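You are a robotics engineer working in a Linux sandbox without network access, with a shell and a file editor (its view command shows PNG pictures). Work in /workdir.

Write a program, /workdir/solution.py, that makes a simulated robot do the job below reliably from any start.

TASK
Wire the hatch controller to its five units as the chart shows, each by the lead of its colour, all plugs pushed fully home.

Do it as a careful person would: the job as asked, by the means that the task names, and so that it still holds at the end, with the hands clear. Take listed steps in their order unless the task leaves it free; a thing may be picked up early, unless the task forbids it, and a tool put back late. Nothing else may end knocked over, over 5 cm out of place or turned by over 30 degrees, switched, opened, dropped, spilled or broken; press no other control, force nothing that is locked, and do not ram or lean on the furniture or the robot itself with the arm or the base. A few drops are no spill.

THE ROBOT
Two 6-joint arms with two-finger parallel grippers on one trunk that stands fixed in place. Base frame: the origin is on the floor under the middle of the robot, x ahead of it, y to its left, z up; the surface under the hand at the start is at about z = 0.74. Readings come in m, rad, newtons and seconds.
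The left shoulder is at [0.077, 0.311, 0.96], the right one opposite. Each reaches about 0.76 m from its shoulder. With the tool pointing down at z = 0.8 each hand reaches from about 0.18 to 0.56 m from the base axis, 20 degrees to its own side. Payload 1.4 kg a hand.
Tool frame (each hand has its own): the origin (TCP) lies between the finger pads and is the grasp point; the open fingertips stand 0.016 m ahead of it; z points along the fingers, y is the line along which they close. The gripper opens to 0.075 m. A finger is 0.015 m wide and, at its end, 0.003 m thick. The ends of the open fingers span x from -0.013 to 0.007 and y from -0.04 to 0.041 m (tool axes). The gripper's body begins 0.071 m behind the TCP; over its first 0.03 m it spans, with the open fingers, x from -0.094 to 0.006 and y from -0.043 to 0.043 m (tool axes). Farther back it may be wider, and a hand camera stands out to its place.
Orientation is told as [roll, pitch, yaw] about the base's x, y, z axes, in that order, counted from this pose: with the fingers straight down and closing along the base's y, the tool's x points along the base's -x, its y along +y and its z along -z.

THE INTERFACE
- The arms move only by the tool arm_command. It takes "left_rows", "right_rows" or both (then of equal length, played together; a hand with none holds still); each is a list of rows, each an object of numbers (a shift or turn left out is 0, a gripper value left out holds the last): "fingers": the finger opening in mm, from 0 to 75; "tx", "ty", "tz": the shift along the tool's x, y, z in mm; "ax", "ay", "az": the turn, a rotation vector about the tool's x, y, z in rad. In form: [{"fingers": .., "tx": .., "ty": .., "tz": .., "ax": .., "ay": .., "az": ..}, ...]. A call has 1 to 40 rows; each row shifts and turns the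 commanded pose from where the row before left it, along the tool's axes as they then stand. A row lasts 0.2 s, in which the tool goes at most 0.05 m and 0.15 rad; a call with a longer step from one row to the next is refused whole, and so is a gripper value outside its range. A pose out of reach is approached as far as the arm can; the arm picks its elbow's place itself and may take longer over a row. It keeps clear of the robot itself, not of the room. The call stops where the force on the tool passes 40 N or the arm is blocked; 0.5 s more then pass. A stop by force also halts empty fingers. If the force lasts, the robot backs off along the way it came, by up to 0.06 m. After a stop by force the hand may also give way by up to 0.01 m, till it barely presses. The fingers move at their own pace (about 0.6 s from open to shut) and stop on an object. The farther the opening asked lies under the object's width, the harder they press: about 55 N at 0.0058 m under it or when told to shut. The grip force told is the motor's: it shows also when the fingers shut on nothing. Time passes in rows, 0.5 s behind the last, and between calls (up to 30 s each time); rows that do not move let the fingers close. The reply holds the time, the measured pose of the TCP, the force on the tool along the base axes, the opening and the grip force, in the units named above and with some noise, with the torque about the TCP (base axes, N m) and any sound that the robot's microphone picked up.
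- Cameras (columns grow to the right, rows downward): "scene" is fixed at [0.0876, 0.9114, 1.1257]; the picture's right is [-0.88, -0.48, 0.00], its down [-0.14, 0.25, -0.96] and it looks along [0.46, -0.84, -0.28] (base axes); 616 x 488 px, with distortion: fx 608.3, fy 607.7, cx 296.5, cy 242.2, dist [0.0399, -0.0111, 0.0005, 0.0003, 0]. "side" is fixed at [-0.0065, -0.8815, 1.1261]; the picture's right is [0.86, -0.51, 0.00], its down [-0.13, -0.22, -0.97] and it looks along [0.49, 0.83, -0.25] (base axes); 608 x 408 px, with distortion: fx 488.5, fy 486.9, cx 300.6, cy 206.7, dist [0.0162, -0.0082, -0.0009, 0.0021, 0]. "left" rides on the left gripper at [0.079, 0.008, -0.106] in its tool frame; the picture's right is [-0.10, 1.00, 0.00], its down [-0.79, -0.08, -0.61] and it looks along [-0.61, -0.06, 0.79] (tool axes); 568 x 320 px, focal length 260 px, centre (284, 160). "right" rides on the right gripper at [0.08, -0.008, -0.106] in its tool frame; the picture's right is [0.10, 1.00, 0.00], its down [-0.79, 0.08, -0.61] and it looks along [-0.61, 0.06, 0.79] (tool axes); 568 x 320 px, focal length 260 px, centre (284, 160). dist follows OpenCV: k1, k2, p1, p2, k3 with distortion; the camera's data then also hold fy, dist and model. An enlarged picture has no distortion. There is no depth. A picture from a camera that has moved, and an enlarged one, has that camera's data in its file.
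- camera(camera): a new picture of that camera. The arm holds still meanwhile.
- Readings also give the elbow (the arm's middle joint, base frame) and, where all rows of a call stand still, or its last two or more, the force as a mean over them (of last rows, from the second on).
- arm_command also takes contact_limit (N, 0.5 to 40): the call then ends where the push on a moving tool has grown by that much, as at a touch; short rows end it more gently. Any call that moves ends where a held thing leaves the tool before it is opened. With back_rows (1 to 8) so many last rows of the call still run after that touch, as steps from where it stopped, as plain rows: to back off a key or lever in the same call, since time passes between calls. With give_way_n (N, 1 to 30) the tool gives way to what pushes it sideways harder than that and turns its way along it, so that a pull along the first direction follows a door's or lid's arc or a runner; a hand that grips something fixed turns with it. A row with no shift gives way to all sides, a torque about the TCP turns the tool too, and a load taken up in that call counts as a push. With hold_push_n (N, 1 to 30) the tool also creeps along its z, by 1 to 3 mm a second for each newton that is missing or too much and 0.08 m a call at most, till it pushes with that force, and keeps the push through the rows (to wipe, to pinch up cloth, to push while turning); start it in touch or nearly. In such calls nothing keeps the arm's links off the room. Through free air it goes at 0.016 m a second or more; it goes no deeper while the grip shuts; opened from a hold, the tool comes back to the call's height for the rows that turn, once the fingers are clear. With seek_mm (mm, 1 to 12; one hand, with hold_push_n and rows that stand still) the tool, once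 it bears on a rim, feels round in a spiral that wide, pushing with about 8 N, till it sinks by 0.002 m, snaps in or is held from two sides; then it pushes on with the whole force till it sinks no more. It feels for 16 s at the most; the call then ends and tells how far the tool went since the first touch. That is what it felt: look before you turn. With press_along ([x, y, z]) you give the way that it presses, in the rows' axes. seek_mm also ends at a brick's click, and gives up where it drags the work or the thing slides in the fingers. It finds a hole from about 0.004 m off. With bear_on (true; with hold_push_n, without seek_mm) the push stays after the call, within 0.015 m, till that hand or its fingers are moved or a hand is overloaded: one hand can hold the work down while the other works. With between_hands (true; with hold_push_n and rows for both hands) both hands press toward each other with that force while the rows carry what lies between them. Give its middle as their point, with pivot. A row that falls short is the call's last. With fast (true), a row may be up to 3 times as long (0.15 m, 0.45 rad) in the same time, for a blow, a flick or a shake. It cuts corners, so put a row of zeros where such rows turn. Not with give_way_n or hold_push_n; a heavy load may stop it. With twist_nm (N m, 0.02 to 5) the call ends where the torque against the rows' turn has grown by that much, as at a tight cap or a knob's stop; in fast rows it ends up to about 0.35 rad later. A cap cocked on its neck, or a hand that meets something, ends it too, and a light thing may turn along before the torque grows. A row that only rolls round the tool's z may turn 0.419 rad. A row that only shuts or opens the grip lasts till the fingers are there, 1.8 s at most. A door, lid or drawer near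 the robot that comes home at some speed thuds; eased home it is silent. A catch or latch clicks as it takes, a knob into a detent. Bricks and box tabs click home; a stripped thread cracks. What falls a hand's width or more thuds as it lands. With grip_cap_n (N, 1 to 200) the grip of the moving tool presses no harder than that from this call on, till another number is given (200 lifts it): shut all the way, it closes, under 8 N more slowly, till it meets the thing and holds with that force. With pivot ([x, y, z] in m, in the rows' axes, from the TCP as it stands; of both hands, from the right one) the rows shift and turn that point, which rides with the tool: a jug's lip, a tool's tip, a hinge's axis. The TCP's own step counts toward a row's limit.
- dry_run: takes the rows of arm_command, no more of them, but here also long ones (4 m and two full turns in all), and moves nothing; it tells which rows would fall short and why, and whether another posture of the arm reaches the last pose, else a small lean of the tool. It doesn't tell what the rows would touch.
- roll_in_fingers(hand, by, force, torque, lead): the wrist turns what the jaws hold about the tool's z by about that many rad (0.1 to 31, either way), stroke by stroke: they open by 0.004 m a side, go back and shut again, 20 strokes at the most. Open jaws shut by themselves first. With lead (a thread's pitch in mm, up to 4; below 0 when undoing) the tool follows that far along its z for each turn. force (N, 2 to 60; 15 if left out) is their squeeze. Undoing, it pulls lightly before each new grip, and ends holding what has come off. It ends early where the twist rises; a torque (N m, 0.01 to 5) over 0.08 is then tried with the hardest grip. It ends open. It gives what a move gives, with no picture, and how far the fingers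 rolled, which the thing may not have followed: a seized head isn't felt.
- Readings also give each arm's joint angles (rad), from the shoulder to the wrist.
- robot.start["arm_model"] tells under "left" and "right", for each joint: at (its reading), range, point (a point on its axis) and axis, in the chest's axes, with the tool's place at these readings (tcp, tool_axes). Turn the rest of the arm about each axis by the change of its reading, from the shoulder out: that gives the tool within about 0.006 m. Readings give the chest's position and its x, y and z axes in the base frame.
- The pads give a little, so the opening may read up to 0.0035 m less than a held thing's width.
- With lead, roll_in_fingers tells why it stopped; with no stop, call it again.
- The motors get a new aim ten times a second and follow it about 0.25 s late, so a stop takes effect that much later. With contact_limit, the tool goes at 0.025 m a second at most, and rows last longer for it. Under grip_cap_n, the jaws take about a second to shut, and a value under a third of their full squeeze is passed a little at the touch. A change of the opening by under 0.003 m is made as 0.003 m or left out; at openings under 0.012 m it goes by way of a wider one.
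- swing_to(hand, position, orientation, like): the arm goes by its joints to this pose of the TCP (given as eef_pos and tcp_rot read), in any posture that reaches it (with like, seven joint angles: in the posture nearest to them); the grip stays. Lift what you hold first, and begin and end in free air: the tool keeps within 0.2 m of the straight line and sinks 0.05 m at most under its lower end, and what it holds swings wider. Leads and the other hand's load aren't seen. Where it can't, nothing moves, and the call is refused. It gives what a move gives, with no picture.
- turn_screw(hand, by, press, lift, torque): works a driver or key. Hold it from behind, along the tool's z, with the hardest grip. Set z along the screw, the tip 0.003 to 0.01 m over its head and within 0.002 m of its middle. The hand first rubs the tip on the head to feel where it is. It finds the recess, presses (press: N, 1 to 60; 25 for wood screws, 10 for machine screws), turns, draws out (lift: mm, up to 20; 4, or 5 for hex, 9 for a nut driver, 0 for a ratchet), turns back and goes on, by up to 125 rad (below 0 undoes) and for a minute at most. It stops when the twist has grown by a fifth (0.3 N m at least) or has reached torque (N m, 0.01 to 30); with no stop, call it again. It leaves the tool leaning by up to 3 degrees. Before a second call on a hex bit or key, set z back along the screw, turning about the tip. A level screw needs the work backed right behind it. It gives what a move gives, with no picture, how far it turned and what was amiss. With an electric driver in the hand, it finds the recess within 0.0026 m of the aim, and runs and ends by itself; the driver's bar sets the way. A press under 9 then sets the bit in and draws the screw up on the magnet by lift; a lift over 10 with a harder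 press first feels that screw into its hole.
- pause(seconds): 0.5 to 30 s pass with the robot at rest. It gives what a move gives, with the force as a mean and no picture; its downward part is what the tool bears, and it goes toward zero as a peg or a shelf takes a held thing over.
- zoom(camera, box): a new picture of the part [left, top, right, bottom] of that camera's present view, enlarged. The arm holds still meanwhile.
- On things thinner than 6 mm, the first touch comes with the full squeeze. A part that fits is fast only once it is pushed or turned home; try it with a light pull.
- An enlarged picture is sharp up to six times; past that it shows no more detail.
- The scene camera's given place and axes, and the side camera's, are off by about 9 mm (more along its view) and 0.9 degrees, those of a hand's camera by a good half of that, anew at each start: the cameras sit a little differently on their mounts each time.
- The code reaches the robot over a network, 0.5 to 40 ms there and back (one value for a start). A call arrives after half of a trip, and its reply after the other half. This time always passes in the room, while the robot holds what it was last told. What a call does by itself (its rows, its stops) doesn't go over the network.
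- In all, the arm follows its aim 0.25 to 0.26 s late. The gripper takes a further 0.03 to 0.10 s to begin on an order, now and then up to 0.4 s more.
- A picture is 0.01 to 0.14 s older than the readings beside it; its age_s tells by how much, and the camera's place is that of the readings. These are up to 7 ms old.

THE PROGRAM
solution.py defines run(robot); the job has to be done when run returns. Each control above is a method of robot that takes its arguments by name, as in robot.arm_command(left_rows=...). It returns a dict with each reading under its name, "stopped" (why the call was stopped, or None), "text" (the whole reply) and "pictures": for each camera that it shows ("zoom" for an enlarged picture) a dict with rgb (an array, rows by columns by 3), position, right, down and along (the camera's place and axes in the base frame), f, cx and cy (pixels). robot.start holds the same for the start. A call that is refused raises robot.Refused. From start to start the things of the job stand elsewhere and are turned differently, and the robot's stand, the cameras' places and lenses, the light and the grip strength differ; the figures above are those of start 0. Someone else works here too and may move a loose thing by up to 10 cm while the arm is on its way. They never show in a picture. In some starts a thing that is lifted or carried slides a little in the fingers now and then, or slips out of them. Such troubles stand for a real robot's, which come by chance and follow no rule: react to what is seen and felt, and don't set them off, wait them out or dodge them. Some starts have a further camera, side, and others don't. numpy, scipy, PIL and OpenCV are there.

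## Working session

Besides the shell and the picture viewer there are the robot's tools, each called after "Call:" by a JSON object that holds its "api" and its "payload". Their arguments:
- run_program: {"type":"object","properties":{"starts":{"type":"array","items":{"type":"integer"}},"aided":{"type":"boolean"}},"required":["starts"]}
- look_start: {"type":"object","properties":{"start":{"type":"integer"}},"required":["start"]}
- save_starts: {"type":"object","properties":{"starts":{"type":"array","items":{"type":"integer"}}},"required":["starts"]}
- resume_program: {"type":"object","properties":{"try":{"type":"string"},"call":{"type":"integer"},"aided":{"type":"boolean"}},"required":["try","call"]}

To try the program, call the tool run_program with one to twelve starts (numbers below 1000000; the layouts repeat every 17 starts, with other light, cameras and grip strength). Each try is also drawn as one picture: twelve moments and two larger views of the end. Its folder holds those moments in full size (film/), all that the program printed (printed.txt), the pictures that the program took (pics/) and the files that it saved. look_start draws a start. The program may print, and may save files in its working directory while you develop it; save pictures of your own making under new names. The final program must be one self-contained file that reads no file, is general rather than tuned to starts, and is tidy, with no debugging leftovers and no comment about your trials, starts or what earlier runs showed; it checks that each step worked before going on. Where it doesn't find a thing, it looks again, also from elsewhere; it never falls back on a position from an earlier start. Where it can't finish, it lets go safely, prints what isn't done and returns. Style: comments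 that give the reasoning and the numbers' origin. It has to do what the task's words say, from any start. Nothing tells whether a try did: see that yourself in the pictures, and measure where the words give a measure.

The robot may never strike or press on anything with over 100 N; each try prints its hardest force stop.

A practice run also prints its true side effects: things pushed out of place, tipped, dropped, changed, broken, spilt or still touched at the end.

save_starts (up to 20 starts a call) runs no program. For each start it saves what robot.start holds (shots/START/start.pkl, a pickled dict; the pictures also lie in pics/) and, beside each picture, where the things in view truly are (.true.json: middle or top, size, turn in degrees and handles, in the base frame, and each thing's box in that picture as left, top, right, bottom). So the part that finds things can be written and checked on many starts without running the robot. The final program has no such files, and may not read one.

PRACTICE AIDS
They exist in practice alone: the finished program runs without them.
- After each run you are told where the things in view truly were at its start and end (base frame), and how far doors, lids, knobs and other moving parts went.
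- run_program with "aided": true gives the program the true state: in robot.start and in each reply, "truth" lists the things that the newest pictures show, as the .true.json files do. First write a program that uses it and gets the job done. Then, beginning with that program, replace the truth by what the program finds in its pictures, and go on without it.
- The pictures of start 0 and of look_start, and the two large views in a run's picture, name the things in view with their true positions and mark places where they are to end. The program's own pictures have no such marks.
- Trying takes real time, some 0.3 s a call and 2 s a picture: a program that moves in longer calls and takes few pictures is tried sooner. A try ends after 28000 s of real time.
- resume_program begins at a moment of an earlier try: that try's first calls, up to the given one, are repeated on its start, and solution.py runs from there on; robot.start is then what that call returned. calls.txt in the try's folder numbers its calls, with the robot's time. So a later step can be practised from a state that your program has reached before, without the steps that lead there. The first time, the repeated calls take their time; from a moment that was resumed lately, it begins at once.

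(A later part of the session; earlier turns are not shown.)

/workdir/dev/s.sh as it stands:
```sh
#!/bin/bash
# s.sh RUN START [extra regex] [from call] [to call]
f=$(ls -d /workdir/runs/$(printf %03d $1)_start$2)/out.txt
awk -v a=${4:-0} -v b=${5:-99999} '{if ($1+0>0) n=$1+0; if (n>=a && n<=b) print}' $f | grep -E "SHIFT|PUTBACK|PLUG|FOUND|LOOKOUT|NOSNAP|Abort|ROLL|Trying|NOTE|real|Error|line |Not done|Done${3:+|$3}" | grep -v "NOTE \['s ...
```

```bash
cd /workdir && cat parts/80_job.py
```

```text
# ---------------------------------------------------------------- the job

# The wiring chart: each lead's colour and the two sockets that it joins.
WIRING = {"white": ("LAMP", "port 3"), "green": ("SENSOR", "port 2"), "red": ("MOTOR", "port 1"),
          "yellow": ("port 5", "SCREEN"), "blue": ("port 4", "READER")}
# The task leaves the order free. In this one no finished lead comes to lie over the plugs that wait
# in front of the row, and those are gone before yellow and red are brought across from its ends.
ORDER = ("port 4", "LAMP", "port 3", "SENSOR", "port 2", "READER", "SCREEN", "port 5", "MOTOR", "port 1")
LANE = 0.17   # the farthest before the fronts that a plug is laid: still well on the table
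# Two plugs that lie side by side have their cable behind them in a loop with this centre and radius.
LOOP_BACK, LOOP_RADIUS = 0.13, 0.095
WAITING = 0.07   # before the fronts, where a plug waits for its turn: its loop is then on the table
# Where the hand cameras look from: x, y outward, z of the TCP, yaw outward and tilt in degrees.
# Parked, the shut fingers hide only the chart.
PARK = (0.22, 0.44, 1.0, -26, 10)
LOOKOUTS = [(0.45, 0.42, 0.95, -12, 5), (0.28, 0.10, 0.96, -10, 0), (0.46, 0.49, 0.92, -55, 5),
            (0.26, 0.14, 0.90, -30, -15), (0.30, 0.50, 0.96, 30, 0), (0.28, 0.30, 0.96, 0, 0)]
PLAIN_GROUND = [(0.30, 0.42, 0.85, 20, 0), (0.27, 0.36, 0.85, 0, 0), (0.33, 0.48, 0.85, 40, 0),
                (0.28, 0.45, 0.82, -30, 0), (0.30, 0.25, 0.82, 60, 0)]
INSPECTIONS = [(0.40, 0.15, 0.93, 0, 22), (0.40, 0.28, 0.90, 0, 30), (0.40, 0.04, 0.90, 0, 30)]
PANEL_VIEWS = [(0.33, 0.13, 0.92, -8, 35), (0.36, -0.05, 0.86, 0, 30), (0.35, 0.20, 0.86, 15, 45),
               (0.36, 0.24, 0.85, -25, 20), (0.36, 0.33, 0.83, -5, 35)]


def station(arm, x, y, z, yaw, tilt):
    """A pose to look from; tilted further if this arm's wrist doesn't bend enough for it."""
    tools = [tool_pose((x, arm.outward * y, z), arm.outward * yaw * DEG, (tilt + more) * DEG) for more in (0, 4, 8, 12)]
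    return max(tools, key=lambda tool: min(arm.slack(tool), 0.1))


def lead_of(name):
    """A socket's plug, the socket at its lead's other end, and 1 if it is the right one of the two, else -1."""
    colour, ends = next(item for item in WIRING.items() if name in item[1])
    other = ends[1 - ends.index(name)]
    return PLUGS[colour], other, np.sign(SOCKETS[name][0] - SOCKETS[other][0])


class Job:
    def __init__(self, robot):
        self.cal = Calibration(robot.start)
        self.table = Table(self.cal)
        adrift = set()
        self.arms = [Arm(robot, self.table, side, adrift) for side in SIDES]
        self.load = None   # the arm that has taken a plug, the plug, and its pose in the tool's frame
        self.mishaps = []   # the holds of the last tries in a row at which no plug was taken up
        self.shifts = 0     # how often a plug has been laid down on its way to the present socket
        self.checked = set()   # the plugs whose leads are out of the way of those that wait
        self.tip = 56 * DEG   # the roll with which a plug that lay on its side is let go

    def survey(self):
        """Calibrate each arm by looks at its own fingertips and, from several sides, at the panel."""
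        pictures = []
        for arm in self.arms:
            arm.move(station(arm, *PARK))
        for arm in self.arms:
            for place in PLAIN_GROUND:
                arm.move(station(arm, *place), fingers=60 * MM)
                if arm.measure_fingertips():
                    break
            found = False
            for place in PANEL_VIEWS:
                arm.move(station(arm, *place), fingers=20 * MM)
                look = arm.look()
                ahead = (self.cal.panel[0, 3], arm.tool[1, 3], self.cal.panel[2, 3])
                row = arm.frame.pixels(carry(inverse(arm.camera), ahead))[1]
                for share in (0.25, 0.75):
                    arm.crop(look, np.array([share * arm.frame.size[0], row]), 2)
                found = found or self.cal.add_first(look) > 0
                if found:
                    pictures.append((look, look.shots[0]))
                    self.cal.add(look)
                    trace("survey", arm.side, arm.learn(look))
            arm.move(station(arm, *PARK), fingers=0)
            if not found:
                raise Hindered(f"the {arm.side} camera doesn't find the controller")
        self.table.find_chart(pictures)
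        trace("panel", self.cal.values[24:27] / MM, self.cal.values[27] / DEG, "chart", self.table.chart, self.cal.fingertips.keys())

    def overlook(self, arm):
        """All that a hand camera sees, in four enlarged pictures that overlap by a plug's length."""
        look = arm.look()
        shots = [arm.crop(look, arm.frame.size * corner, 1.8) for corner in product((0, 1), repeat=2)]
        arm.learn(look)
        views = [self.table.view(look, shot) for shot in shots]
        self.table.views += views
        return look, views

    def scan(self, arm, plug, found):
        """Add the loose plugs of a lead that an arm sees to those found so far, as (pose, share that agrees)."""
        look, views = self.overlook(arm)
        tried = list(self.table.phantoms)
        for spot in (spot for view in views for spot in thick_spots(view, plug)):
            known = tried + [carry(place, plug.middle) for place, share in found if share > 0.75]
            in_reach = norm((spot - arm.chain.points[0])[:2]) < 0.72 and spot[1] * arm.outward > -0.12
            on_table = self.table.across(spot)[0] < 0.29 and not self.table.under_chart(spot)
            if in_reach and on_table and all(norm(spot - other) > 15 * MM for other in known):
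                tried.append(spot)
                place, share = recognise(self.table.view(look, arm.enlarge(look, spot, 6)), plug, spot, FLAT)
                if place is not None:
                    same = [fit for fit in found if norm(carry(place - fit[0], plug.middle)) < 11 * MM]
                    found[:] = [fit for fit in found if all(fit is not other for other in same)]
                    found.append(max(same + [(place, share)], key=lambda fit: fit[1]))
        return sum(view.leads[plug.colour].sum() for view in views)

    def find(self, plug, count):
        """The poses of a lead's loose plugs. Looks from other places too while some are missing."""
        table = self.table
        found = [(place, 1.0) for colour, place in table.sightings.items() if colour == plug.colour]
        table.views, table.sightings = [], {}
        seen = {arm: self.scan(arm, plug, found) for arm in self.arms}
        for pair in zip(LOOKOUTS[::2], LOOKOUTS[1::2]):
            for arm in sorted(self.arms, key=seen.get, reverse=True):
                for lookout in pair:
                    if len(found) < count:
                        trace("LOOKOUT", arm.side, lookout)
                        arm.travel(station(arm, *lookout))
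                        self.scan(arm, plug, found)
                self.park(arm)
        if not found:
            table.phantoms = []
            raise Hindered(f"no loose {plug.colour} plug is to be seen")
        trace("FOUND", plug.colour, *[where(self, place) + "%.2f" % share for place, share in found], truth(self, plug))
        return [unrolled(place) for place, _ in sorted(found, key=lambda fit: -fit[1])[:count]]

    def park(self, arm):
        if distance(arm.tool, station(arm, *PARK)) > 0.03:
            lift(arm)
            arm.travel(station(arm, *PARK))
            arm.set_fingers(0)

    def pluggers(self, name):
        """The arms that can push a plug into a socket, the nearer first. The elbow must stay bent."""
        tool = self.cal.socket(name) @ holding(lead_of(name)[0], PLUGGING_HOLDS[0][0])
        unused = {arm: arm.chain.postures(tool)[1] for arm in self.arms}
        arms = sorted(self.arms, key=unused.get, reverse=True)
        return [arm for arm in arms if arm is arms[0] or unused[arm] > 36 * MM]

    def places_to_lay(self, plug, mate):
        """Poses on the table in front of the row and beside it, and what cables near them cost."""
        cell = 3 * MM
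        depth, right = np.meshgrid(np.arange(-0.12, LANE + 0.05, cell), np.arange(-0.52, 0.52, cell))
        ground = self.table.spot(depth, right, 2.5 * MM)
        others = [colour for colour in PLUGS if colour != plug.colour]
        taken = np.any([self.table.cables(ground + height * MM * UP, others) for height in (0, 8, 16)], axis=0)
        for name in self.table.home:   # from a socket, a cable runs straight and high for 0.1 m
            taken |= (np.abs(right - SOCKETS[name][0] * MM) < cell) & (depth < 0.1)
        if mate is not None:
            taken |= norm(ground - carry(mate, plug.middle)) < 25 * MM
        room = cv2.distanceTransform((~taken).astype(np.uint8), cv2.DIST_L2, 0) * cell
        ground, room, depth = (a[::5, ::5] for a in (ground, room, depth))
        fit = (depth < LANE + 5 * MM) & (np.abs(ground[..., 1]) < 0.48) & (self.table.clearance(ground) > 50 * MM)
        turns = np.array([level_pose((0, 0, 0), yaw) @ pose(-plug.middle) for yaw in np.arange(0, 360, 10) * DEG])
        places = np.tile(turns, (fit.sum(), 1, 1, 1))
        places[..., :3, 3] += ground[fit][:, None] + (plug.height / 2 - 2.5 * MM) * UP
        crowding = 4 * np.maximum(35 * MM - room[fit], 0)
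        return places.reshape(-1, 4, 4), np.repeat(crowding, len(turns))

    def staging_cost(self, name, mate, goals):
        """How ill places suit a plug that is then to be taken to its socket, counted as a distance (m)."""
        plug, other, _ = lead_of(name)
        middles = (goals @ np.r_[plug.middle, 1])[:, :3]
        depth, right = self.table.across(middles)
        apart = np.zeros(len(goals)) if mate is None else right - self.right_of(mate)
        too_short = False
        if self.behind(mate):   # only a tow to about the middle brings that one round the row's end
            way = np.sign(self.right_of(mate))
            apart, too_short = np.full(len(goals), -way), way * right > 0.03
        # A lead is a springy U. It turns a plug that is let go to within 30 degrees of pointing away
        # from its mate by about 160 degrees for each metre that lies between them.
        sprung = -160 * DEG * np.clip(apart, -0.36, 0.36)
        laid = wrap(tool_yaw(goals) - sprung)
        swing = Rotation.from_rotvec((np.clip(laid, -30 * DEG, 30 * DEG) / 2 - laid)[:, None] * UP).as_matrix()
        rests = goals.copy()
        rests[:, :3, :3] = swing @ goals[:, :3, :3]
        rests[:, :3, 3] = middles - rests[:, :3, :3] @ plug.middle
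        slack = np.max([arm.slack(rests @ holding(plug, PLUGGING_HOLDS[0][0])) for arm in self.pluggers(name)], axis=0)
        # Laid over 60 degrees from there, it twists the cable, which may throw either plug on its side.
        cost = (0.15 * np.clip(0.5 - slack, 0, 0.8) + 0.025 * np.abs(laid) + 0.4 * np.maximum(np.abs(laid) - 60 * DEG, 0)
                + 0.3 * np.abs(depth - 0.11) + 0.1 * np.abs(right - SOCKETS[name][0] * MM))
        return cost + too_short + (other in self.table.home) * 3 * np.maximum(np.hypot(depth, apart) - 0.34, 0)

    def best_move(self, plug, place, goals, costs):
        """The cheapest of the goals to which a hand can take a plug: (cost, arm, holds, goal), or None."""
        best = None
        order = np.argsort(costs)
        goals, costs = goals[order], costs[order]
        for (rank, holds), arm in product(enumerate(MOVING_HOLDS), self.arms):
            handicap = rank * MM + 0.1 * self.mishaps.count(holds)
            cheaper = costs + handicap < (best[0] if best else np.inf)
            hold = choose_hold(arm, plug, place, holds) if cheaper.any() else None
            if hold:
                # A hand that went the long way round would put a whole twist into the cable.
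                tools = goals @ holding(plug, hold)
                turned = np.abs(tool_yaw(tools) - tool_yaw(place @ holding(plug, hold)))
                open_to = np.flatnonzero(cheaper & (turned < 100 * DEG))
                first = first_possible(arm, tools[open_to], 30 * MM, 0.16)
                if first is not None:
                    best = costs[open_to[first]] + handicap, arm, holds, goals[open_to[first]]
        return best

    def pick_up(self, arm, plug, place, holds):
        self.mishaps.append(holds)
        held = take(arm, plug, place, holds)
        self.load, self.mishaps = (arm, plug, held), []
        if held_on_its_side(arm, plug):
            raise Hindered(f"the {plug.colour} plug lies on its side and has to be tipped over")
        return held

    def right_of(self, place):
        return self.table.across(place[:3, 3])[1]

    def behind(self, place):
        """Whether there is a plug that would catch on the row if it were dragged straight to the middle."""
        if place is None:
            return False
        depth, right = self.table.across(place[:3, 3])
        return depth < -5 * MM or depth < 0.08 and abs(right) > ROW_END

    def shift(self, plug, place, mate, move):
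        cost, arm, holds, goal = move
        trace("SHIFT", plug.colour, arm.side, where(self, place), "->", where(self, goal), round(cost, 3), show(holds[0]))
        held = self.pick_up(arm, plug, place, holds)
        if self.behind(mate):
            tow(arm, held, mate, goal)
        lay_down(arm, plug, held, goal)

    def move_toward(self, plug, place, mate, right):
        """The move that lays a plug to wait about so far to the right, pointing at the row; or None."""
        goals, costs = self.places_to_lay(plug, mate)
        off = norm((goals[:, :3, 3] - self.table.spot(WAITING, right))[:, :2] * (0.5, 1))
        near = off < 30 * MM
        return self.best_move(plug, place, goals[near], (costs + 2 * off + 0.05 * np.abs(tool_yaw(goals)))[near])

    def make_room(self, name, mate, right):
        """Move the leads that have their turn while a plug waits from where its loop will lie; tells if any did.

        Drawn out from under that loop, they would drag it along.
        """
        _, other, end = lead_of(name)
        meanwhile = {lead_of(later)[0] for later in ORDER[ORDER.index(name) + 1:ORDER.index(other)]}
        unchecked = [plug for plug in PLUGS.values() if plug in meanwhile - self.checked]
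        for plug in unchecked:
            self.checked.add(plug)
            places = self.find(plug, 2)
            loop = np.mean([self.right_of(place @ pose((-LOOP_BACK, 0, 0))) for place in places])
            if not -end * self.right_of(mate) < -end * loop < -end * right + LOOP_RADIUS + 30 * MM:
                continue
            for rank, farther in enumerate((0.205, 0.14)):   # its far plug first, so that the lead doesn't cross
                places = sorted(self.find(plug, 2) if rank else places, key=lambda place: end * self.right_of(place))
                move = self.move_toward(plug, places[-rank], places[rank - 1], right - end * farther)
                if move:
                    attempt(self.shift, plug, places[-rank], places[rank - 1], move)
                    self.clear_hands()
        return bool(unchecked)

    def set_aside(self, name, place, mate):
        """Move the mate of the plug that goes to a socket if it can't wait where it lies; tells if there was need."""
        plug, _, end = lead_of(name)
        depth, right = self.table.across(mate[:3, 3])
        # On the far side of the socket it would be buried under its own cable or the next leads.
        beyond = end * (SOCKETS[name][0] * MM - right)
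        # A loop that hangs over the table's edge would pull it down once the other plug is carried off.
        hanging = depth > LANE and norm((mate - place)[:3, 3]) < 0.2
        if beyond > 35 * MM and not hanging:
            return False
        right = SOCKETS[name][0] * MM - end * max(beyond, 60 * MM)
        if self.make_room(name, mate, right):
            return True
        move = self.move_toward(plug, mate, place, right)
        if move:
            self.shift(plug, mate, place, move)
        return bool(move)

    def advance(self, name):
        """Look, and do the next thing toward having a socket's plug home."""
        plug, other, end = lead_of(name)
        places = self.find(plug, 1 if other in self.table.home else 2)
        # The right plug goes to the right socket, so that the cable doesn't cross itself. A lead from
        # behind the row makes a half turn on its way, which exchanges its sides.
        towed = len(places) > 1 and all(map(self.behind, places))
        places.sort(key=lambda place: end * self.right_of(place), reverse=not towed)
        if len(places) > 1 and not towed and len(self.mishaps) < 2 and self.set_aside(name, *places):
            return
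        unseen = places[0] if other not in self.table.home and self.behind(places[0]) else None   # then it is near
        for place, mate in zip(places, places[::-1] if len(places) > 1 else [unseen]):
            if not self.behind(mate) and len(self.mishaps) % 3 < 2:
                # The more often laying it down hasn't turned it far enough, the more askew the hand may come.
                for holds, arm in product(PLUGGING_HOLDS[:3 + 2 * self.shifts], self.pluggers(name)):
                    if choose_hold(arm, plug, place, holds):
                        trace("PLUG", name, plug.colour, arm.side, where(self, place), show(holds[0]))
                        return plug_in(arm, plug, self.pick_up(arm, plug, place, holds), name)
            goals, costs = self.places_to_lay(plug, mate)
            costs += self.staging_cost(name, self.cal.socket(other) if other in self.table.home else mate, goals)
            move = self.best_move(plug, place, goals, costs)
            if move:
                self.shifts += 1
                return self.shift(plug, place, mate, move)
        raise Hindered(f"the {plug.colour} plug lies where no hand can take it")

    def put_back(self):
        """Lay a plug that a hand still holds on the nearest free ground, flat if it was on its side."""
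        arm, plug, held = self.load
        arm.anchor()
        if not has_grip(arm, plug):
            return
        place = arm.tool @ held
        if abs(self.table.across(place[:3, 3])[0]) < 25 * MM and place[2, 3] > self.cal.table + 25 * MM:
            arm.move(pose(-25 * MM * place[:3, 0]) @ arm.tool, step=0.01, touching=True)   # out of a socket
        goals, costs = self.places_to_lay(plug, None)
        costs += norm((goals - place)[:, :3, 3]) + 0.1 * np.abs(wrap(tool_yaw(goals) - heading(place)))
        if held_on_its_side(arm, plug):
            # It topples from 40 degrees on. Should the cable's twist throw it back, the other way is next.
            goals, self.tip = goals @ pose(axes=turn((self.tip, 0, 0))), -self.tip
        goals = goals[np.argsort(costs)]
        first = first_possible(arm, goals @ inverse(held), 30 * MM, SPARE)
        if first is None:
            raise Hindered(f"there is no place for the {plug.colour} plug")
        trace("PUTBACK", where(self, place), "->", where(self, goals[first]), round(goals[first][2, 1], 2))
        lay_down(arm, plug, held, goals[first])

    def clear_hands(self):
        if self.load:
            arm, plug, _ = self.load
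            persist(self.put_back)
            if arm.opening < plug.width + LEEWAY:
                persist(arm.set_fingers, plug.width + 2 * LEEWAY)
            self.load = None
        for arm in self.arms:
            persist(self.park, arm)

    def inspect(self):
        """Strike from the plugs that are home those that no camera sees there."""
        doubtful = set(self.table.home)
        for place, arm in product(INSPECTIONS, self.arms):
            near = [name for name in ORDER if name in doubtful and self.pluggers(name)[0] is arm]
            if near:
                arm.travel(station(arm, *place))
                look = arm.look_at_panel()
                arm.learn(look)
                for name in near:
                    short = seated_depth(arm, look, lead_of(name)[0], name)
                    if short is not None and short < HOME:
                        doubtful.remove(name)
                self.park(arm)
        self.table.home -= doubtful

    def wire(self):
        self.survey()
        for _ in range(3):
            for name in ORDER:
                self.mishaps, self.shifts, self.table.sightings, self.table.phantoms = [], 0, {}, []
                for _ in range(9):
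                    if name not in self.table.home:
                        checkpoint(self, name)
                        attempt(self.advance, name)
                        self.clear_hands()
            attempt(self.inspect)
            self.clear_hands()
            if len(self.table.home) == len(ORDER):
                break


def attempt(step, *arguments):
    try:
        step(*arguments)
        return True
    except Hindered as trouble:
        print(f"Trying anew: {trouble}.")
        return False


def persist(step, *arguments):
    return any(attempt(step, *arguments) for _ in range(3))


def run(robot):
    job = Job(robot)
    attempt(job.wire)
    missing = [f"{lead_of(name)[0].colour} in {name}" for name in ORDER if name not in job.table.home]
    print("Not done: " + ", ".join(missing) + "." if missing else "Done: all ten plugs are seen to be home.")
```

```bash
cd /workdir && cat parts/40_plugs.py; cat dev/logwrap.py; cat dev/main.py; cat dev/t.sh; cat dev/an.py
```

```text
# ---------------------------------------------------------------- plugs
# A plug's frame: the origin in the middle of the grip's front face, x along the nose, z up.

class Plug:
    """The shape of a lead's two plugs. Sizes are given in mm, as measured in close-ups."""

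    def __init__(self, colour, section, nose_section, nose):
        grip, edge, boot = 28.0, 1.5, 10.0   # the grip's length and edge radius, the boot's length
        self.colour, self.round = colour, len(section) == 1
        self.width, self.height = section[0] * MM, section[-1] * MM
        self.nose, self.grip, self.boot = nose * MM, grip * MM, boot * MM
        self.middle = np.array([-self.grip / 2, 0, 0])
        angles = (np.arange(32) + 0.5) * 2 * np.pi / 32
        circle = np.c_[np.cos(angles), np.sin(angles)]
        rings = []
        for bend in np.linspace(0, np.pi / 2, 4):
            across, back = edge * np.cos(bend), edge * (1 - np.sin(bend))
            if self.round:   # a sharp front edge and a rounded rear one
                ring = circle * (section[0] / 2 - edge + across)
                rings += [(0, ring), (back - grip, ring)]
            else:
                ring = np.sign(circle) * (np.array(section) / 2 - edge) + circle * across
                rings += [(-back, ring), (back - grip, ring)]
        cone = [(-grip, circle * 7.7 / 2), (-grip - boot, circle * 5.6 / 2)]
        pin = [(x, (circle if self.round else np.sign(circle)) * nose_section / 2) for x in (0, nose)]
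        self.parts = [np.vstack([np.c_[np.full(32, x), ring] for x, ring in part]) * MM
                      for part in (rings, cone, pin)]


PLUGS = {p.colour: p for p in (
    Plug("white", (13,), (5.5,), 10), Plug("red", (13,), (5.5,), 10), Plug("green", (12,), (3.5,), 14),
    Plug("blue", (17, 10), (12, 4.5), 9), Plug("yellow", (17, 14), (11.8, 7.8), 13))}


def tint(rgb, colour):
    """How much of a lead's colour pixels hold. It is 0 for grey, except for the white lead."""
    r, g, b = np.moveaxis(rgb, -1, 0)
    if colour == "red":
        return r - 1.35 * g + 0.35 * b - np.maximum(b - g, 0)
    if colour == "green":
        return g - np.maximum(r, b)
    if colour == "blue":
        return b - np.maximum(r, g)
    if colour == "yellow":
        return np.minimum(r, g) - b
    return np.minimum(np.minimum(r, g), b)


def purity(rgb, colour):
    """0 for grey to 1 for a coloured lead, in light or shade. 15 keeps the grain of dark parts out."""
    return np.clip(tint(rgb, colour) / (rgb.max(axis=-1) + 15) / 0.3 - 0.33, 0, 1)


class View:
    """A shot with its camera's pose, freed of its colour cast, and what is hidden in it."""

    def __init__(self, shot, camera, hidden, table):
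        self.shot, self.camera, self.hidden, self.table = shot, camera, hidden, table
        cast = np.median((shot.rgb[::4, ::4] + 1.0) / (shot.grey[::4, ::4, None] + 1), axis=(0, 1))
        self.rgb = blur((shot.rgb / np.clip(cast, 0.85, 1.15)).astype(np.float32), 0.7)

    def pixels(self, points):
        return self.shot.pixels(carry(inverse(self.camera), points))

    def scale(self, point):
        """Pixels per mm at a point."""
        return self.shot.f * MM / np.maximum(carry(inverse(self.camera), point)[..., 2], 0.03)

    def pick(self, image, pixels):
        columns, rows = np.moveaxis(np.clip(np.round(pixels), 0, self.shot.size - 1).astype(int), -1, 0)
        return image[rows, columns]

    def clear(self, pixels):
        return self.shot.shows(pixels) & (self.pick(self.hidden, pixels) == 0)

    def at_height(self, pixels, height):
        """Where the rays through pixels come down to a height; far off for rays that don't."""
        rays = self.shot.rays(pixels) @ self.camera[:3, :3].T
        return self.camera[:3, 3] + rays * ((height - self.camera[2, 3]) / np.minimum(rays[..., 2:], -0.02))

    @cached_property
    def table_scale(self):
        pixels = np.stack(np.meshgrid(*map(np.arange, self.shot.size)), axis=-1)
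        return self.scale(self.at_height(pixels, self.table)).astype(np.float32)

    @cached_property
    def leads(self):
        """For each lead the pixels of its colour. White is what stands out from the median over 60 mm."""
        scale = np.clip(np.median(self.table_scale), 0.5, 10)
        shrink = max(1, int(2 * scale))
        small, hidden = self.shot.grey[::shrink, ::shrink].astype(np.uint8), self.hidden[::shrink, ::shrink] > 0
        small[hidden] = 0 if hidden.all() else np.percentile(small[~hidden], 60)
        ground = cv2.resize(cv2.medianBlur(small, 2 * int(30 * scale / shrink) + 1), self.shot.size.tolist())
        masks = {colour: purity(self.rgb, colour) > 0.5 for colour in PLUGS if colour != "white"}
        masks["white"] = tint(self.rgb, "white") > 1.12 * ground
        return {colour: mask & (self.hidden == 0) for colour, mask in masks.items()}


def outline(plug, place, view):
    """Points (plug frame) 0.7 mm apart on the outline of grip and boot, with normals in the picture."""
    scale = view.scale(place[:3, 3])
    projected = [view.pixels(carry(place, part)).astype(np.float32) for part in plug.parts]
    loops = [cv2.convexHull(p, returnPoints=False).ravel() for p in projected]
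    loops = [np.r_[loop, loop[0]] for loop in loops]
    sides = [np.diff(p[loop], axis=0) for p, loop in zip(projected, loops)]
    outward = [s[:, ::-1] * (1, -1) / (norm(s)[:, None] + 1e-9) for s in sides]
    nose_in_front = carry(inverse(place), view.camera[:3, 3])[0] > 0
    points, normals = [], []
    for i in (0, 1):
        run = np.r_[0, np.cumsum(norm(sides[i]) + 1e-9)]
        at = np.linspace(0, run[-1], int(min(run[-1] / (0.7 * scale), 300)), endpoint=False)
        on = np.column_stack([np.interp(at, run, plug.parts[i][loops[i], k]) for k in range(3)])
        pixels = view.pixels(carry(place, on))
        keep = on[:, 0] > -plug.grip - plug.boot + 0.3 * MM   # the cable goes on from the boot's end
        for k in [1 - i, 2][:1 + nose_in_front]:
            beyond = np.einsum("ijk,jk->ij", pixels[:, None] - projected[k][loops[k][:-1]], outward[k])
            keep &= beyond.max(axis=1) > 0.5 * scale
        points.append(on[keep])
        normals.append(outward[i][np.searchsorted(run, at, side="right") - 1][keep])
    return np.vstack(points), np.vstack(normals)


def colour_ends(profiles, colour):
    """Along rows of pixels that run outward: how steeply the lead's colour falls, and where it truly ends."""
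    level = tint(profiles, colour)
    border = np.zeros(level.shape, bool)
    if colour == "white":   # its shaded side is no lighter than the table, only than its shadow
        border[:, 3:-3] = level[:, 1:-5] > 1.12 * level[:, 6:]
    else:
        inside = purity(profiles, colour) > 0.5
        border[:, 3:-3] = inside[:, 1:-5] & ~inside[:, 6:]
    return -np.gradient(level, axis=1), border


def any_contrast(profiles, colour):
    """As colour_ends, for a held plug, which the gripper's shade makes almost black in part."""
    change = 50 * norm(np.gradient(np.log(profiles + 15), axis=1))
    border = np.zeros(change.shape, bool)
    border[:, 3:-3] = (colour == "white") | (purity(profiles[:, 6:], colour) < 0.5)
    return change, border


def find_edges(plug, place, view, reach, edge_test=colour_ends):
    """The plug's edges within reach mm of its expected outline.

    Gives outline points, their normals, the pixels found, and how many points were in view.
    """
    scale = view.scale(place[:3, 3])
    points, normals = outline(plug, place, view)
    pixels = view.pixels(carry(place, points))
    shown = view.clear(pixels) & view.clear(pixels + 3 * normals)
    points, normals, pixels = points[shown], normals[shown], pixels[shown]
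    if not len(points):
        return points, normals, pixels, 0
    half = int(reach * scale) + 4
    steps = np.arange(-half, half + 1.0)
    fall, border = edge_test(sample(view.rgb, pixels[:, None] + steps[:, None] * normals[:, None]), plug.colour)
    merit = fall * border / (1 + (steps / half) ** 2)
    rows, best = np.arange(len(points)), np.clip(merit.argmax(axis=1), 1, 2 * half - 1)
    shift = peak_shift(fall[rows, best - 1], fall[rows, best], fall[rows, best + 1])
    found = merit[rows, best] > 1.0
    edges = pixels + (steps[best] + np.clip(shift, -1, 1))[:, None] * normals
    return points[found], normals[found], edges[found], len(points)


def fit_plug(plug, guess, view, doubt, reaches=(3, 2, 1, 0.6), edge_test=colour_ends):
    """Fit the plug's outline to its edges in a view.

    doubt holds the guess's standard deviations along and about the axes that it would have unrolled.
    Gives the pose, the share of the outline in view that agrees with it, and that part's count.
    """
    place, agree, shown = guess, 0, 0
    scaled = np.kron(np.eye(2), (inverse(unrolled(guess)) @ guess)[:3, :3]) / np.array(doubt)[:, None]
    prior = scaled.T @ scaled
    for reach in reaches:
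        points, normals, found, shown = find_edges(plug, place, view, reach, edge_test)
        for _ in range(3):
            scale, relative, off = view.scale(place[:3, 3]), inverse(view.camera) @ place, inverse(guess) @ place
            seen = carry(relative, points)
            miss = np.sum((view.shot.pixels(seen) - found) * normals, axis=1)
            by_seen = np.c_[normals, -np.sum(normals * seen[:, :2], axis=1) / seen[:, 2]]
            by_point = by_seen * view.shot.f / seen[:, 2:] @ relative[:3, :3]
            jac = np.c_[by_point, np.cross(points, by_point)]
            sigma = np.hypot(0.6, 0.12 * scale)
            weight = sigma ** -2 / (1 + (miss / max(sigma, 0.25 * reach * scale)) ** 2) ** 2
            slope = prior @ np.r_[off[:3, 3], turn_vector(off[:3, :3])] + jac.T @ (miss * weight)
            step = -np.linalg.solve(prior + jac.T @ (jac * weight[:, None]), slope)
            place, agree = place @ pose(step[:3], turn(step[3:])), int(np.sum(np.abs(miss) < 2 * sigma))
    return place, agree / max(shown, 1), agree


def thick_spots(view, plug):
    """Places on the table where the lead's colour is wider than a cable: maybe its plugs."""
    # Cables are at most 6 mm thick, grips at least 10 mm; a white one loses a third in the shade.
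    least, scale = 3.4 if plug.colour == "white" else 4.2, view.table_scale
    radius = cv2.distanceTransform(view.leads[plug.colour].astype(np.uint8), cv2.DIST_L2, 0) / scale
    cores = ((radius - 0.3 / scale > least) & (scale > 0.5)).astype(np.uint8)
    count, labels, _, middles = cv2.connectedComponentsWithStats(cores)
    spots = []
    for label in range(1, count):
        core = labels == label
        if radius[core].max() < 18 and 8 < np.sum(scale[core] ** -2) < 1500:
            spots.append(view.at_height(middles[label], view.table + plug.height / 2))
    return spots


def match_plug(view, plug, spot, roll):
    """The level poses near a spot whose outlines lie best on edges that fall outward, best first."""
    scale = view.scale(spot)   # the search works at one sample per mm
    if plug.colour == "white":
        signal = 2.5 * np.log(tint(view.rgb, "white") + 10)
    else:
        signal = purity(view.rgb, plug.colour)
    half, slack = 45, 12
    middle = view.pixels(spot)
    places = middle + np.stack(np.meshgrid(*[np.arange(-half - slack, half + slack + 1)] * 2), -1) * scale
    patch = blur(sample(blur(signal, 0.5 * scale), places), 0.7)
    fall = -np.stack(np.gradient(patch)[::-1], axis=-1) * view.clear(places)[..., None]
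    fall = (fall / (norm(fall)[..., None] + 0.08)).astype(np.float32)
    matches = []
    for yaw in np.arange(0, 360, 10) * DEG:
        place = level_pose(spot, yaw) @ pose(-plug.middle, turn((roll, 0, 0)))
        points, normals = outline(plug, place, view)
        cells = np.round(half + (view.pixels(carry(place, points)) - middle) / scale)
        columns, rows = np.clip(cells, 0, 2 * half).astype(int).T
        pattern = np.zeros((2 * half + 1, 2 * half + 1, 2), np.float32)
        np.add.at(pattern, (rows, columns), normals / len(points))
        score = cv2.matchTemplate(fall, pattern, cv2.TM_CCORR)
        row, col = np.unravel_index(score.argmax(), score.shape)
        found = view.at_height(middle + (np.array([col, row]) - slack) * scale, spot[2])
        matches.append((float(score[row, col]), pose(found - spot) @ place))
    peaks = [m for i, m in enumerate(matches) if m[0] >= max(matches[i - 1][0], matches[i - 35][0])]
    return sorted(peaks, key=lambda m: -m[0])


# Doubt of a lying plug's pose: free on the table, but only a cable under it can raise or tip it.
LYING = (20 * MM, 20 * MM, 2 * MM, 1.5 * DEG, 2 * DEG, 12 * DEG)
# From afar its size in the picture tells too little of its height, so it is taken to lie flat.
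FLAT = (20 * MM, 20 * MM, 0.2 * MM, 0.5 * DEG, 0.5 * DEG, 12 * DEG)
# A twisted cable can throw it on its side or prop it up at any roll.
TUMBLED = (20 * MM, 20 * MM, 1.5 * MM, 15 * DEG, 5 * DEG, 12 * DEG)


def recognise(view, plug, spot, doubt):
    """The pose of a plug that lies near a spot and the share of its outline that agrees; or None, 0."""
    def best_fit(rolls, middle, doubt):
        guesses = [guess for roll in rolls for score, guess in match_plug(view, plug, middle, roll)[:2] if score > 0.25]
        fits = [fit_plug(plug, guess, view, doubt) for guess in guesses]
        return max(fits, key=lambda fit: fit[1] * fit[2], default=(None, 0, 0))

    place, share, count = best_fit([0], spot, doubt)
    flat = share
    if 0.25 < share < 0.85:
        rolls = [0] if plug.round else np.array([0, 45, 90, -45]) * DEG
        tumbled = best_fit(rolls, view.at_height(view.pixels(spot), view.table + plug.width / 2 + 2 * MM), TUMBLED)
        if tumbled[1] > max(share + 0.1, 0.7 if plug.colour == "white" else 0.6):   # with more freedom it has to fit better
            place, share, count = tumbled
    trace("recognise", plug.colour, spot, flat, share, count, view=view, plug=plug, place=place, spot=spot)
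    return (place, share) if share > 0.55 and count > 50 else (None, 0)


import pickle as _pickle, time as _time, traceback as _tb
np.set_printoptions(precision=2, suppress=True, linewidth=200)
_out = open('out.txt', 'w'); say = print; _L = None
def print(*a, **k): say(*a, **k, file=_out, flush=True)
def notes(o): return [t for t in o['text'].split('\n') if not t.startswith(('left_', 'right_', 'chest', 'time_s', 'head pan', 'left joints', 'right joints', 'stops so far', 'heard: snap'))]
def six(T): return np.r_[T[:3, 3] / MM, turn_vector(T[:3, :3]) / DEG]
def where(job, T): return '(d%d u%d %d°)' % (*(np.array(job.table.across(carry(T, (-0.014, 0, 0)))) / MM), heading(T) / DEG)
def show(h): return '%s%d b%d%s' % ('B' if h.backward else 'F', round(h.tilt / DEG), round(h.back / MM), ' skew%d' % round(h.skew / DEG) if h.skew else '')
def _png(a): return cv2.imencode('.png', a)[1]
def trace(*a, **k):
    i = ''
    if k:
        v = k.pop('view', None); i = '#%d' % len(_L.extra)
        if v is not None: k.update(camera=v.camera, hidden=_png(v.hidden), table=v.table, call=v.shot.call)
        if 'plug' in k: k['plug'] = k['plug'].colour
        _L.extra.append(dict(k, kind=a[0]))
    print('%4d %5.0f %s%s' % (len(_L.log), _L.now, '' if a[0].isupper() else '   ', ' '.join('%.2f' % x if isinstance(x, float) else str(x) for x in a)), i)
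_shot_init = Shot.__init__
def _init(s, p): _shot_init(s, p); s.call = p.get('call')
Shot.__init__ = _init
class Log:
    def __init__(s, r): s.r = r; s.log = []; s.start = r.start; s.Refused = r.Refused; s.tag = ''; s.extra = []; s.now = 0; s.states = {}
    def __getattr__(s, n):
        f = getattr(s.r, n)
        def g(**k):
            t = _time.time(); o = f(**k); s.now = o.get('time_s', s.now)
            d = {a: b for a, b in o.items() if a != 'pictures'}
            for p in o.get('pictures', {}).values(): p['call'] = len(s.log)
            d['pictures'] = {c: dict(p, rgb=cv2.imencode('.jpg', p['rgb'], [cv2.IMWRITE_JPEG_QUALITY, 97, cv2.IMWRITE_JPEG_SAMPLING_FACTOR, cv2.IMWRITE_JPEG_SAMPLING_FACTOR_444])[1]) for c, p in o.get('pictures', {}).items()}
            s.log.append((n, k, d, _time.time() - t, s.tag))
            if n in ('arm_command', 'swing_to') and notes(o): trace('NOTE', notes(o))
            return o
        return g
    def dump(s):
        _pickle.dump((s.start, s.log), open('log.pkl', 'wb')); _pickle.dump(s.extra, open('extra.pkl', 'wb')); _pickle.dump(s.states, open('states.pkl', 'wb'))
_run = run
def run(robot):
    global _L
    _L = Log(robot); t = _time.time()
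    try: main(_L)
    except Exception: print(_tb.format_exc()[-1200:]); say('EXC')
    finally: _L.dump(); print('real', round(_time.time() - t), 'cpu', round(_time.process_time()))
class Abort(Exception): pass
_tries = {}
def truth(job, plug):
    P = {}
    for n, k, d, *_ in _L.log[::-1]:
        if n not in ('camera', 'zoom'): break
        for t in d.get('truth', []):
            if t['name'] == plug.colour + ' plug': P[tuple(np.round(t['centre'], 2))] = t
    return ' '.join('T[d%d u%d z%d %d°]' % (*(np.array(job.table.across(t['centre'])) / MM), (t['centre'][2] - 0.7395) / MM, (t['yaw'] + 270) % 360 - 180) for t in P.values())
def checkpoint(job, name):
    _tries[name] = _tries.get(name, 0) + 1
    c = job.cal
    _L.states[len(_L.log)] = _pickle.dumps(dict(values=c.values, fingertips=c.fingertips, looks=[(k.side, k.q, k.opening, k.marks, k.play) for k in c.looks[:12] + c.looks[12:][-30:]], chart=job.table.chart, home=job.table.home, arms=[{n: getattr(a, n) for n in ('lag', 'play', 'sag', 'aim', 'q', 'opening')} for a in job.arms], adrift=job.arms[0].adrift))
    if _tries[name] > MAX_TRIES: raise Abort(name)
MAX_TRIES = 8
main = _run
#!/bin/bash
# t.sh RUN START [regex] [from] [to]: terse log
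/workdir/dev/s.sh "$@" | sed -e 's/ T\[.*//' | awk '/LOOKOUT/{n++; next} {if(n) print "  lookouts",n; n=0; print}'
import sys,time,os; sys.path.insert(0,'/workdir/dev')
from mont import *; import lib; from lib import *; from mont import run
lib.trace=lambda *a,**k:None
def six(T): return np.r_[T[:3, 3] / MM, turn_vector(T[:3, :3]) / DEG]
lib.six=six; lib.truth=lambda *a:''; lib.checkpoint=lambda *a:None; lib.where=lambda *a:''; lib.show=lambda *a:''
np.set_printoptions(precision=2,suppress=True,linewidth=220)
class R:
    def __init__(s,n,st):
        s.dir=glob.glob(f'/workdir/runs/{n:03d}_*start{st}')[0]; s.start,s.log=pickle.load(open(s.dir+'/log.pkl','rb')); s.extra=pickle.load(open(s.dir+'/extra.pkl','rb'))
        s.ch={c:Chain(s.start,c) for c in SIDES}
    def shot(s,i):
        p=dict(list(s.log[i][2]['pictures'].values())[0]); p['rgb']=cv2.imdecode(p['rgb'],1); return Shot(p)
    def im(s,i,g=1.3): return np.ascontiguousarray((s.shot(i).rgb[::-1,::-1]*g).clip(0,255).astype(np.uint8))
    def view(s,k):
        e=s.extra[k]; return View(s.shot(e['call']),e['camera'],cv2.imdecode(e['hidden'],0),e['table'])
    def draw(s,k):
        e=s.extra[k]; return label(draw(s.view(k),PLUGS[e['plug']],e['place']),f'#{k}')
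    def whole(s,a,b,cam=None): return [i for i in range(a,min(b,len(s.log))) if s.log[i][0]=='camera' and cam in (None,s.log[i][1]['camera'])]
    def T(s,i,c):
        o=s.log[i][2]; return pose(o[c+'_eef_pos'],Rotation.from_euler('xyz',o[c+'_tcp_rot']).as_matrix()@FINGERS_DOWN)
    def q(s,i,c): return np.array(s.log[i][2][c+'_joint angles'])[Chain.JOINTS]
    def prev(s,i): return max(j for j in range(i) if 'left_eef_pos' in s.log[j][2])
    def truth(s,i,name):
        return [(np.array(t['centre']),round((t['yaw']+270)%360-180),t.get('tilt')) for t in s.log[i][2].get('truth',[]) if t['name']==name+' plug']
def rowsT(rows):
    T=np.eye(4); out=[]
    for r in rows: T=T@pose(np.array([r['tx'],r['ty'],r['tz']])*MM,turn(np.array([r['ax'],r['ay'],r['az']]))); out.append(T)
    return out
def label(im,t):
    im=np.ascontiguousarray(im); cv2.putText(im,t,(4,16),0,0.55,(0,255,255),1,cv2.LINE_AA); return im
def draw(view,plug,T):
    im=(view.shot.rgb*1.3).clip(0,255).astype(np.uint8)
    cs,_=cv2.findContours(view.hidden,cv2.RETR_LIST,cv2.CHAIN_APPROX_SIMPLE); cv2.drawContours(im,cs,-1,(150,0,150),1)
    if T is not None:
        p,n,e,_=find_edges(plug,T,view,0.6)
        for u in view.pixels(carry(T,outline(plug,T,view)[0])): cv2.circle(im,tuple(int(a) for a in np.round(u*16)),10,(0,255,255),-1,shift=4)
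        for u in e: cv2.circle(im,tuple(int(a) for a in np.round(u*16)),10,(255,0,255),-1,shift=4)
        u=view.pixels(carry(T,[plug.nose,0,0])); cv2.circle(im,tuple(int(a) for a in u),2,(255,255,0),-1)
    return im[::-1,::-1]
class FakeR:
    class Refused(Exception): pass
    def __init__(s,start): s.start=start
def restore(r,call=None):
    S=pickle.load(open(r.dir+'/states.pkl','rb')); k=max(c for c in S if call is None or c<=call); s=pickle.loads(S[k])
    job=Job(FakeR(r.start)); c=job.cal; c.values=s['values']; c.fingertips=s['fingertips']
    for side,q,op,marks,play in s['looks']:
        L=Look(side,q,op); L.marks=marks; L.play=play; c.looks.append(L)
    job.table.chart=s['chart'] if isinstance(s['chart'],tuple) else (s['chart'],110); job.table.home=s['home']
    for a,d in zip(job.arms,s['arms']): a.__dict__.update(d)
    return job
def at(job,plug,d,u,h): return level_pose(job.table.spot(d*MM,u*MM,plug.height/2),h*DEG)@pose(-plug.middle)
def where(job, T): return '(d%d u%d %d°)' % (*(np.array(job.table.across(carry(T, (-0.014, 0, 0)))) / MM), heading(T) / DEG)
def show(h): return '%s%d b%d' % ('B' if h.backward else 'F', round(h.tilt / DEG), round(h.back/MM))
def ortho(r,call,job=None,u0=-420,u1=420,d0=-10,d1=300,s=1.5):
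    """top view from the last two overlooks before call"""
    job=job or restore(r,call); T=job.table
    u,d=np.meshgrid(np.arange(u0,u1,s),np.arange(d0,d1,s)); P=T.spot(d*MM,u*MM,3*MM); out=np.zeros(u.shape+(3,)); best=np.zeros(u.shape)
    for c in SIDES:
        i=[i for i in r.whole(0,call,c) if all(r.log[i+j][0]=='zoom' for j in range(1,5)) and abs(np.diff(r.log[i+1][1]['box'][::2])-568/1.8)<2][-1]
        L=Look(c,r.q(r.prev(i),c),0)
        for j in range(1,5):
            v=T.view(L,r.shot(i+j),[]); px=v.pixels(P); w=v.clear(px)*v.scale(P); m=w>best
            out[m]=sample(v.shot.rgb,px)[m]; best[m]=w[m]
    im=(out*1.3).clip(0,255).astype(np.uint8)
    for x in range(-400,401,100):
        if u0<x<u1: im[::6,int((x-u0)/s)]=(255,255,255) if x==0 else (0,0,0)
    for y in (0,100,200): im[int((y-d0)/s),::6]=0
    return label(im,str(call))
```

```bash
cd /workdir && ls -d runs/016* && dev/t.sh 16 17 '^ *[0-9]+ +[0-9]+ [A-Z]|Trying|Done' | tail -40; ls runs/016*start17 runs/016*start17/film; cat dev/mont.py
```

```text
runs/016_start17
runs/016_start20
runs/016_start22
runs/016_start24
runs/016_start26
runs/016_start33
runs/016_start48
runs/016_start52
 442 266 FOUND green (d135 u130 -97°)0.98
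 442 266 PLUG port 2 green left (d135 u130 -97°) F35 b16 
 492 304 FOUND blue (d89 u96 -7°)1.00
 492 304 PLUG READER blue right (d89 u96 -7°) F35 b16 
 543 338 FOUND yellow (d-128 u-437 175°)1.00 (d-122 u-377 175°)0.88
 543 338 SHIFT yellow left (d-128 u-437 175°) -> (d105 u65 -130°) 0.248 B28 b14 
 575 380 FOUND yellow (d140 u-309 80°)1.00 (d106 u66 -74°)0.95
 575 380 PLUG SCREEN yellow right (d106 u66 -74°) F35 b16 skew12 
 626 416 FOUND yellow (d167 u-119 93°)1.00
 626 416 PLUG port 5 yellow right (d167 u-119 93°) F35 b16 
  lookouts 3
 699 473 FOUND red (d-146 u356 -149°)1.00 (d-113 u307 -149°)1.00 
 699 473 SHIFT red right (d-146 u356 -149°) -> (d90 u20 119°) 0.302 B35 b14 
  lookouts 12
 814 570 FOUND red (d148 u54 62°)0.78 
 814 570 PLUG MOTOR red left (d148 u54 62°) F35 b16 skew-12 
  lookouts 12
 ! no loose red plug is to be seen.
  lookouts 12
 ! no loose red plug is to be seen.
  lookouts 12
 ! no loose red plug is to be seen.
  lookouts 12
 ! no loose red plug is to be seen.
  lookouts 12
 ! no loose red plug is to be seen.
  lookouts 12
 ! no loose red plug is to be seen.
  lookouts 12
 ! no loose red plug is to be seen.
  lookouts 12
 ! no loose red plug is to be seen.
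 File "solution.py", line 1982, in run
 File "solution.py", line 1938, in run
 File "solution.py", line 1925, in attempt
 File "solution.py", line 1914, in wire
 File "solution.py", line 1998, in checkpoint
 if _tries[name] > MAX_TRIES: raise Abort(name)
<run_path>.Abort: port 1
real 1426 cpu 119
runs/016_start17:
calls.txt
extra.pkl
film
film.png
log.pkl
out.txt
pics
printed.txt
solution.py
states.pkl

runs/016_start17/film:
00_0s.png
01_41s.png
02_88s.png
03_128s.png
04_177s.png
05_249s.png
06_385s.png
07_539s.png
08_664s.png
09_778s.png
10_962s.png
11_1101s.png
import pickle, numpy as np, cv2, json, glob
def load(i): return pickle.load(open(f'/workdir/shots/{i}/start.pkl','rb'))
def mont(ims, cols, size=None):
    h=max(i.shape[0] for i in ims); w=max(i.shape[1] for i in ims)
    rows=(len(ims)+cols-1)//cols
    out=np.zeros((rows*h,cols*w,3),np.uint8)
    for k,i in enumerate(ims):
        if i.ndim==2: i=np.dstack([i]*3)
        r,c=divmod(k,cols); out[r*h:r*h+i.shape[0],c*w:c*w+i.shape[1]]=i
    return out
def save(name,rgb): cv2.imwrite('/workdir/view/'+name, rgb[...,::-1] if rgb.ndim==3 else rgb)
if __name__=='__main__':
    for a,rng in enumerate([range(0,6),range(6,12),range(12,17)]):
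        save(f'scene{a}.png',mont([load(i)['pictures']['scene']['rgb'] for i in rng],3))
    for i in range(17):
        s=load(i)
        print(i,list(s['pictures']), s['pictures']['scene']['position'],s['pictures']['scene']['rgb'].shape, s['left_eef_pos'], s['pictures']['left']['f'], s['pictures']['left']['rgb'].shape, s['chest position'])
        seen={}
        for f in glob.glob(f'/workdir/shots/{i}/pics/*.true.json'):
            for t in json.load(open(f))['things']:
                seen[(t['name'],tuple(t['centre']))]=t
        for k in sorted(seen):
            t=seen[k]
            if 'lead' not in k[0]: print('   ',k,t.get('size'),t.get('yaw'),t.get('tilt'))
def run(n,st=None):
    d=sorted(glob.glob(f'/workdir/runs/{n:03d}_start'+('*' if st is None else str(st))))[0]
    return pickle.load(open(d+'/log.pkl','rb'))
def pics(log):
    out=[]
    for i,e in enumerate(log):
        for c,p in e[2]['pictures'].items():
            out.append(dict(p,cam=e[1].get('camera'),i=i,o=e[2],tag=e[4],box=e[1].get('box')))
    return out
def up(p): return np.ascontiguousarray(p['rgb'][::-1,::-1]) if p['cam'] in('left','right') else p['rgb']
```

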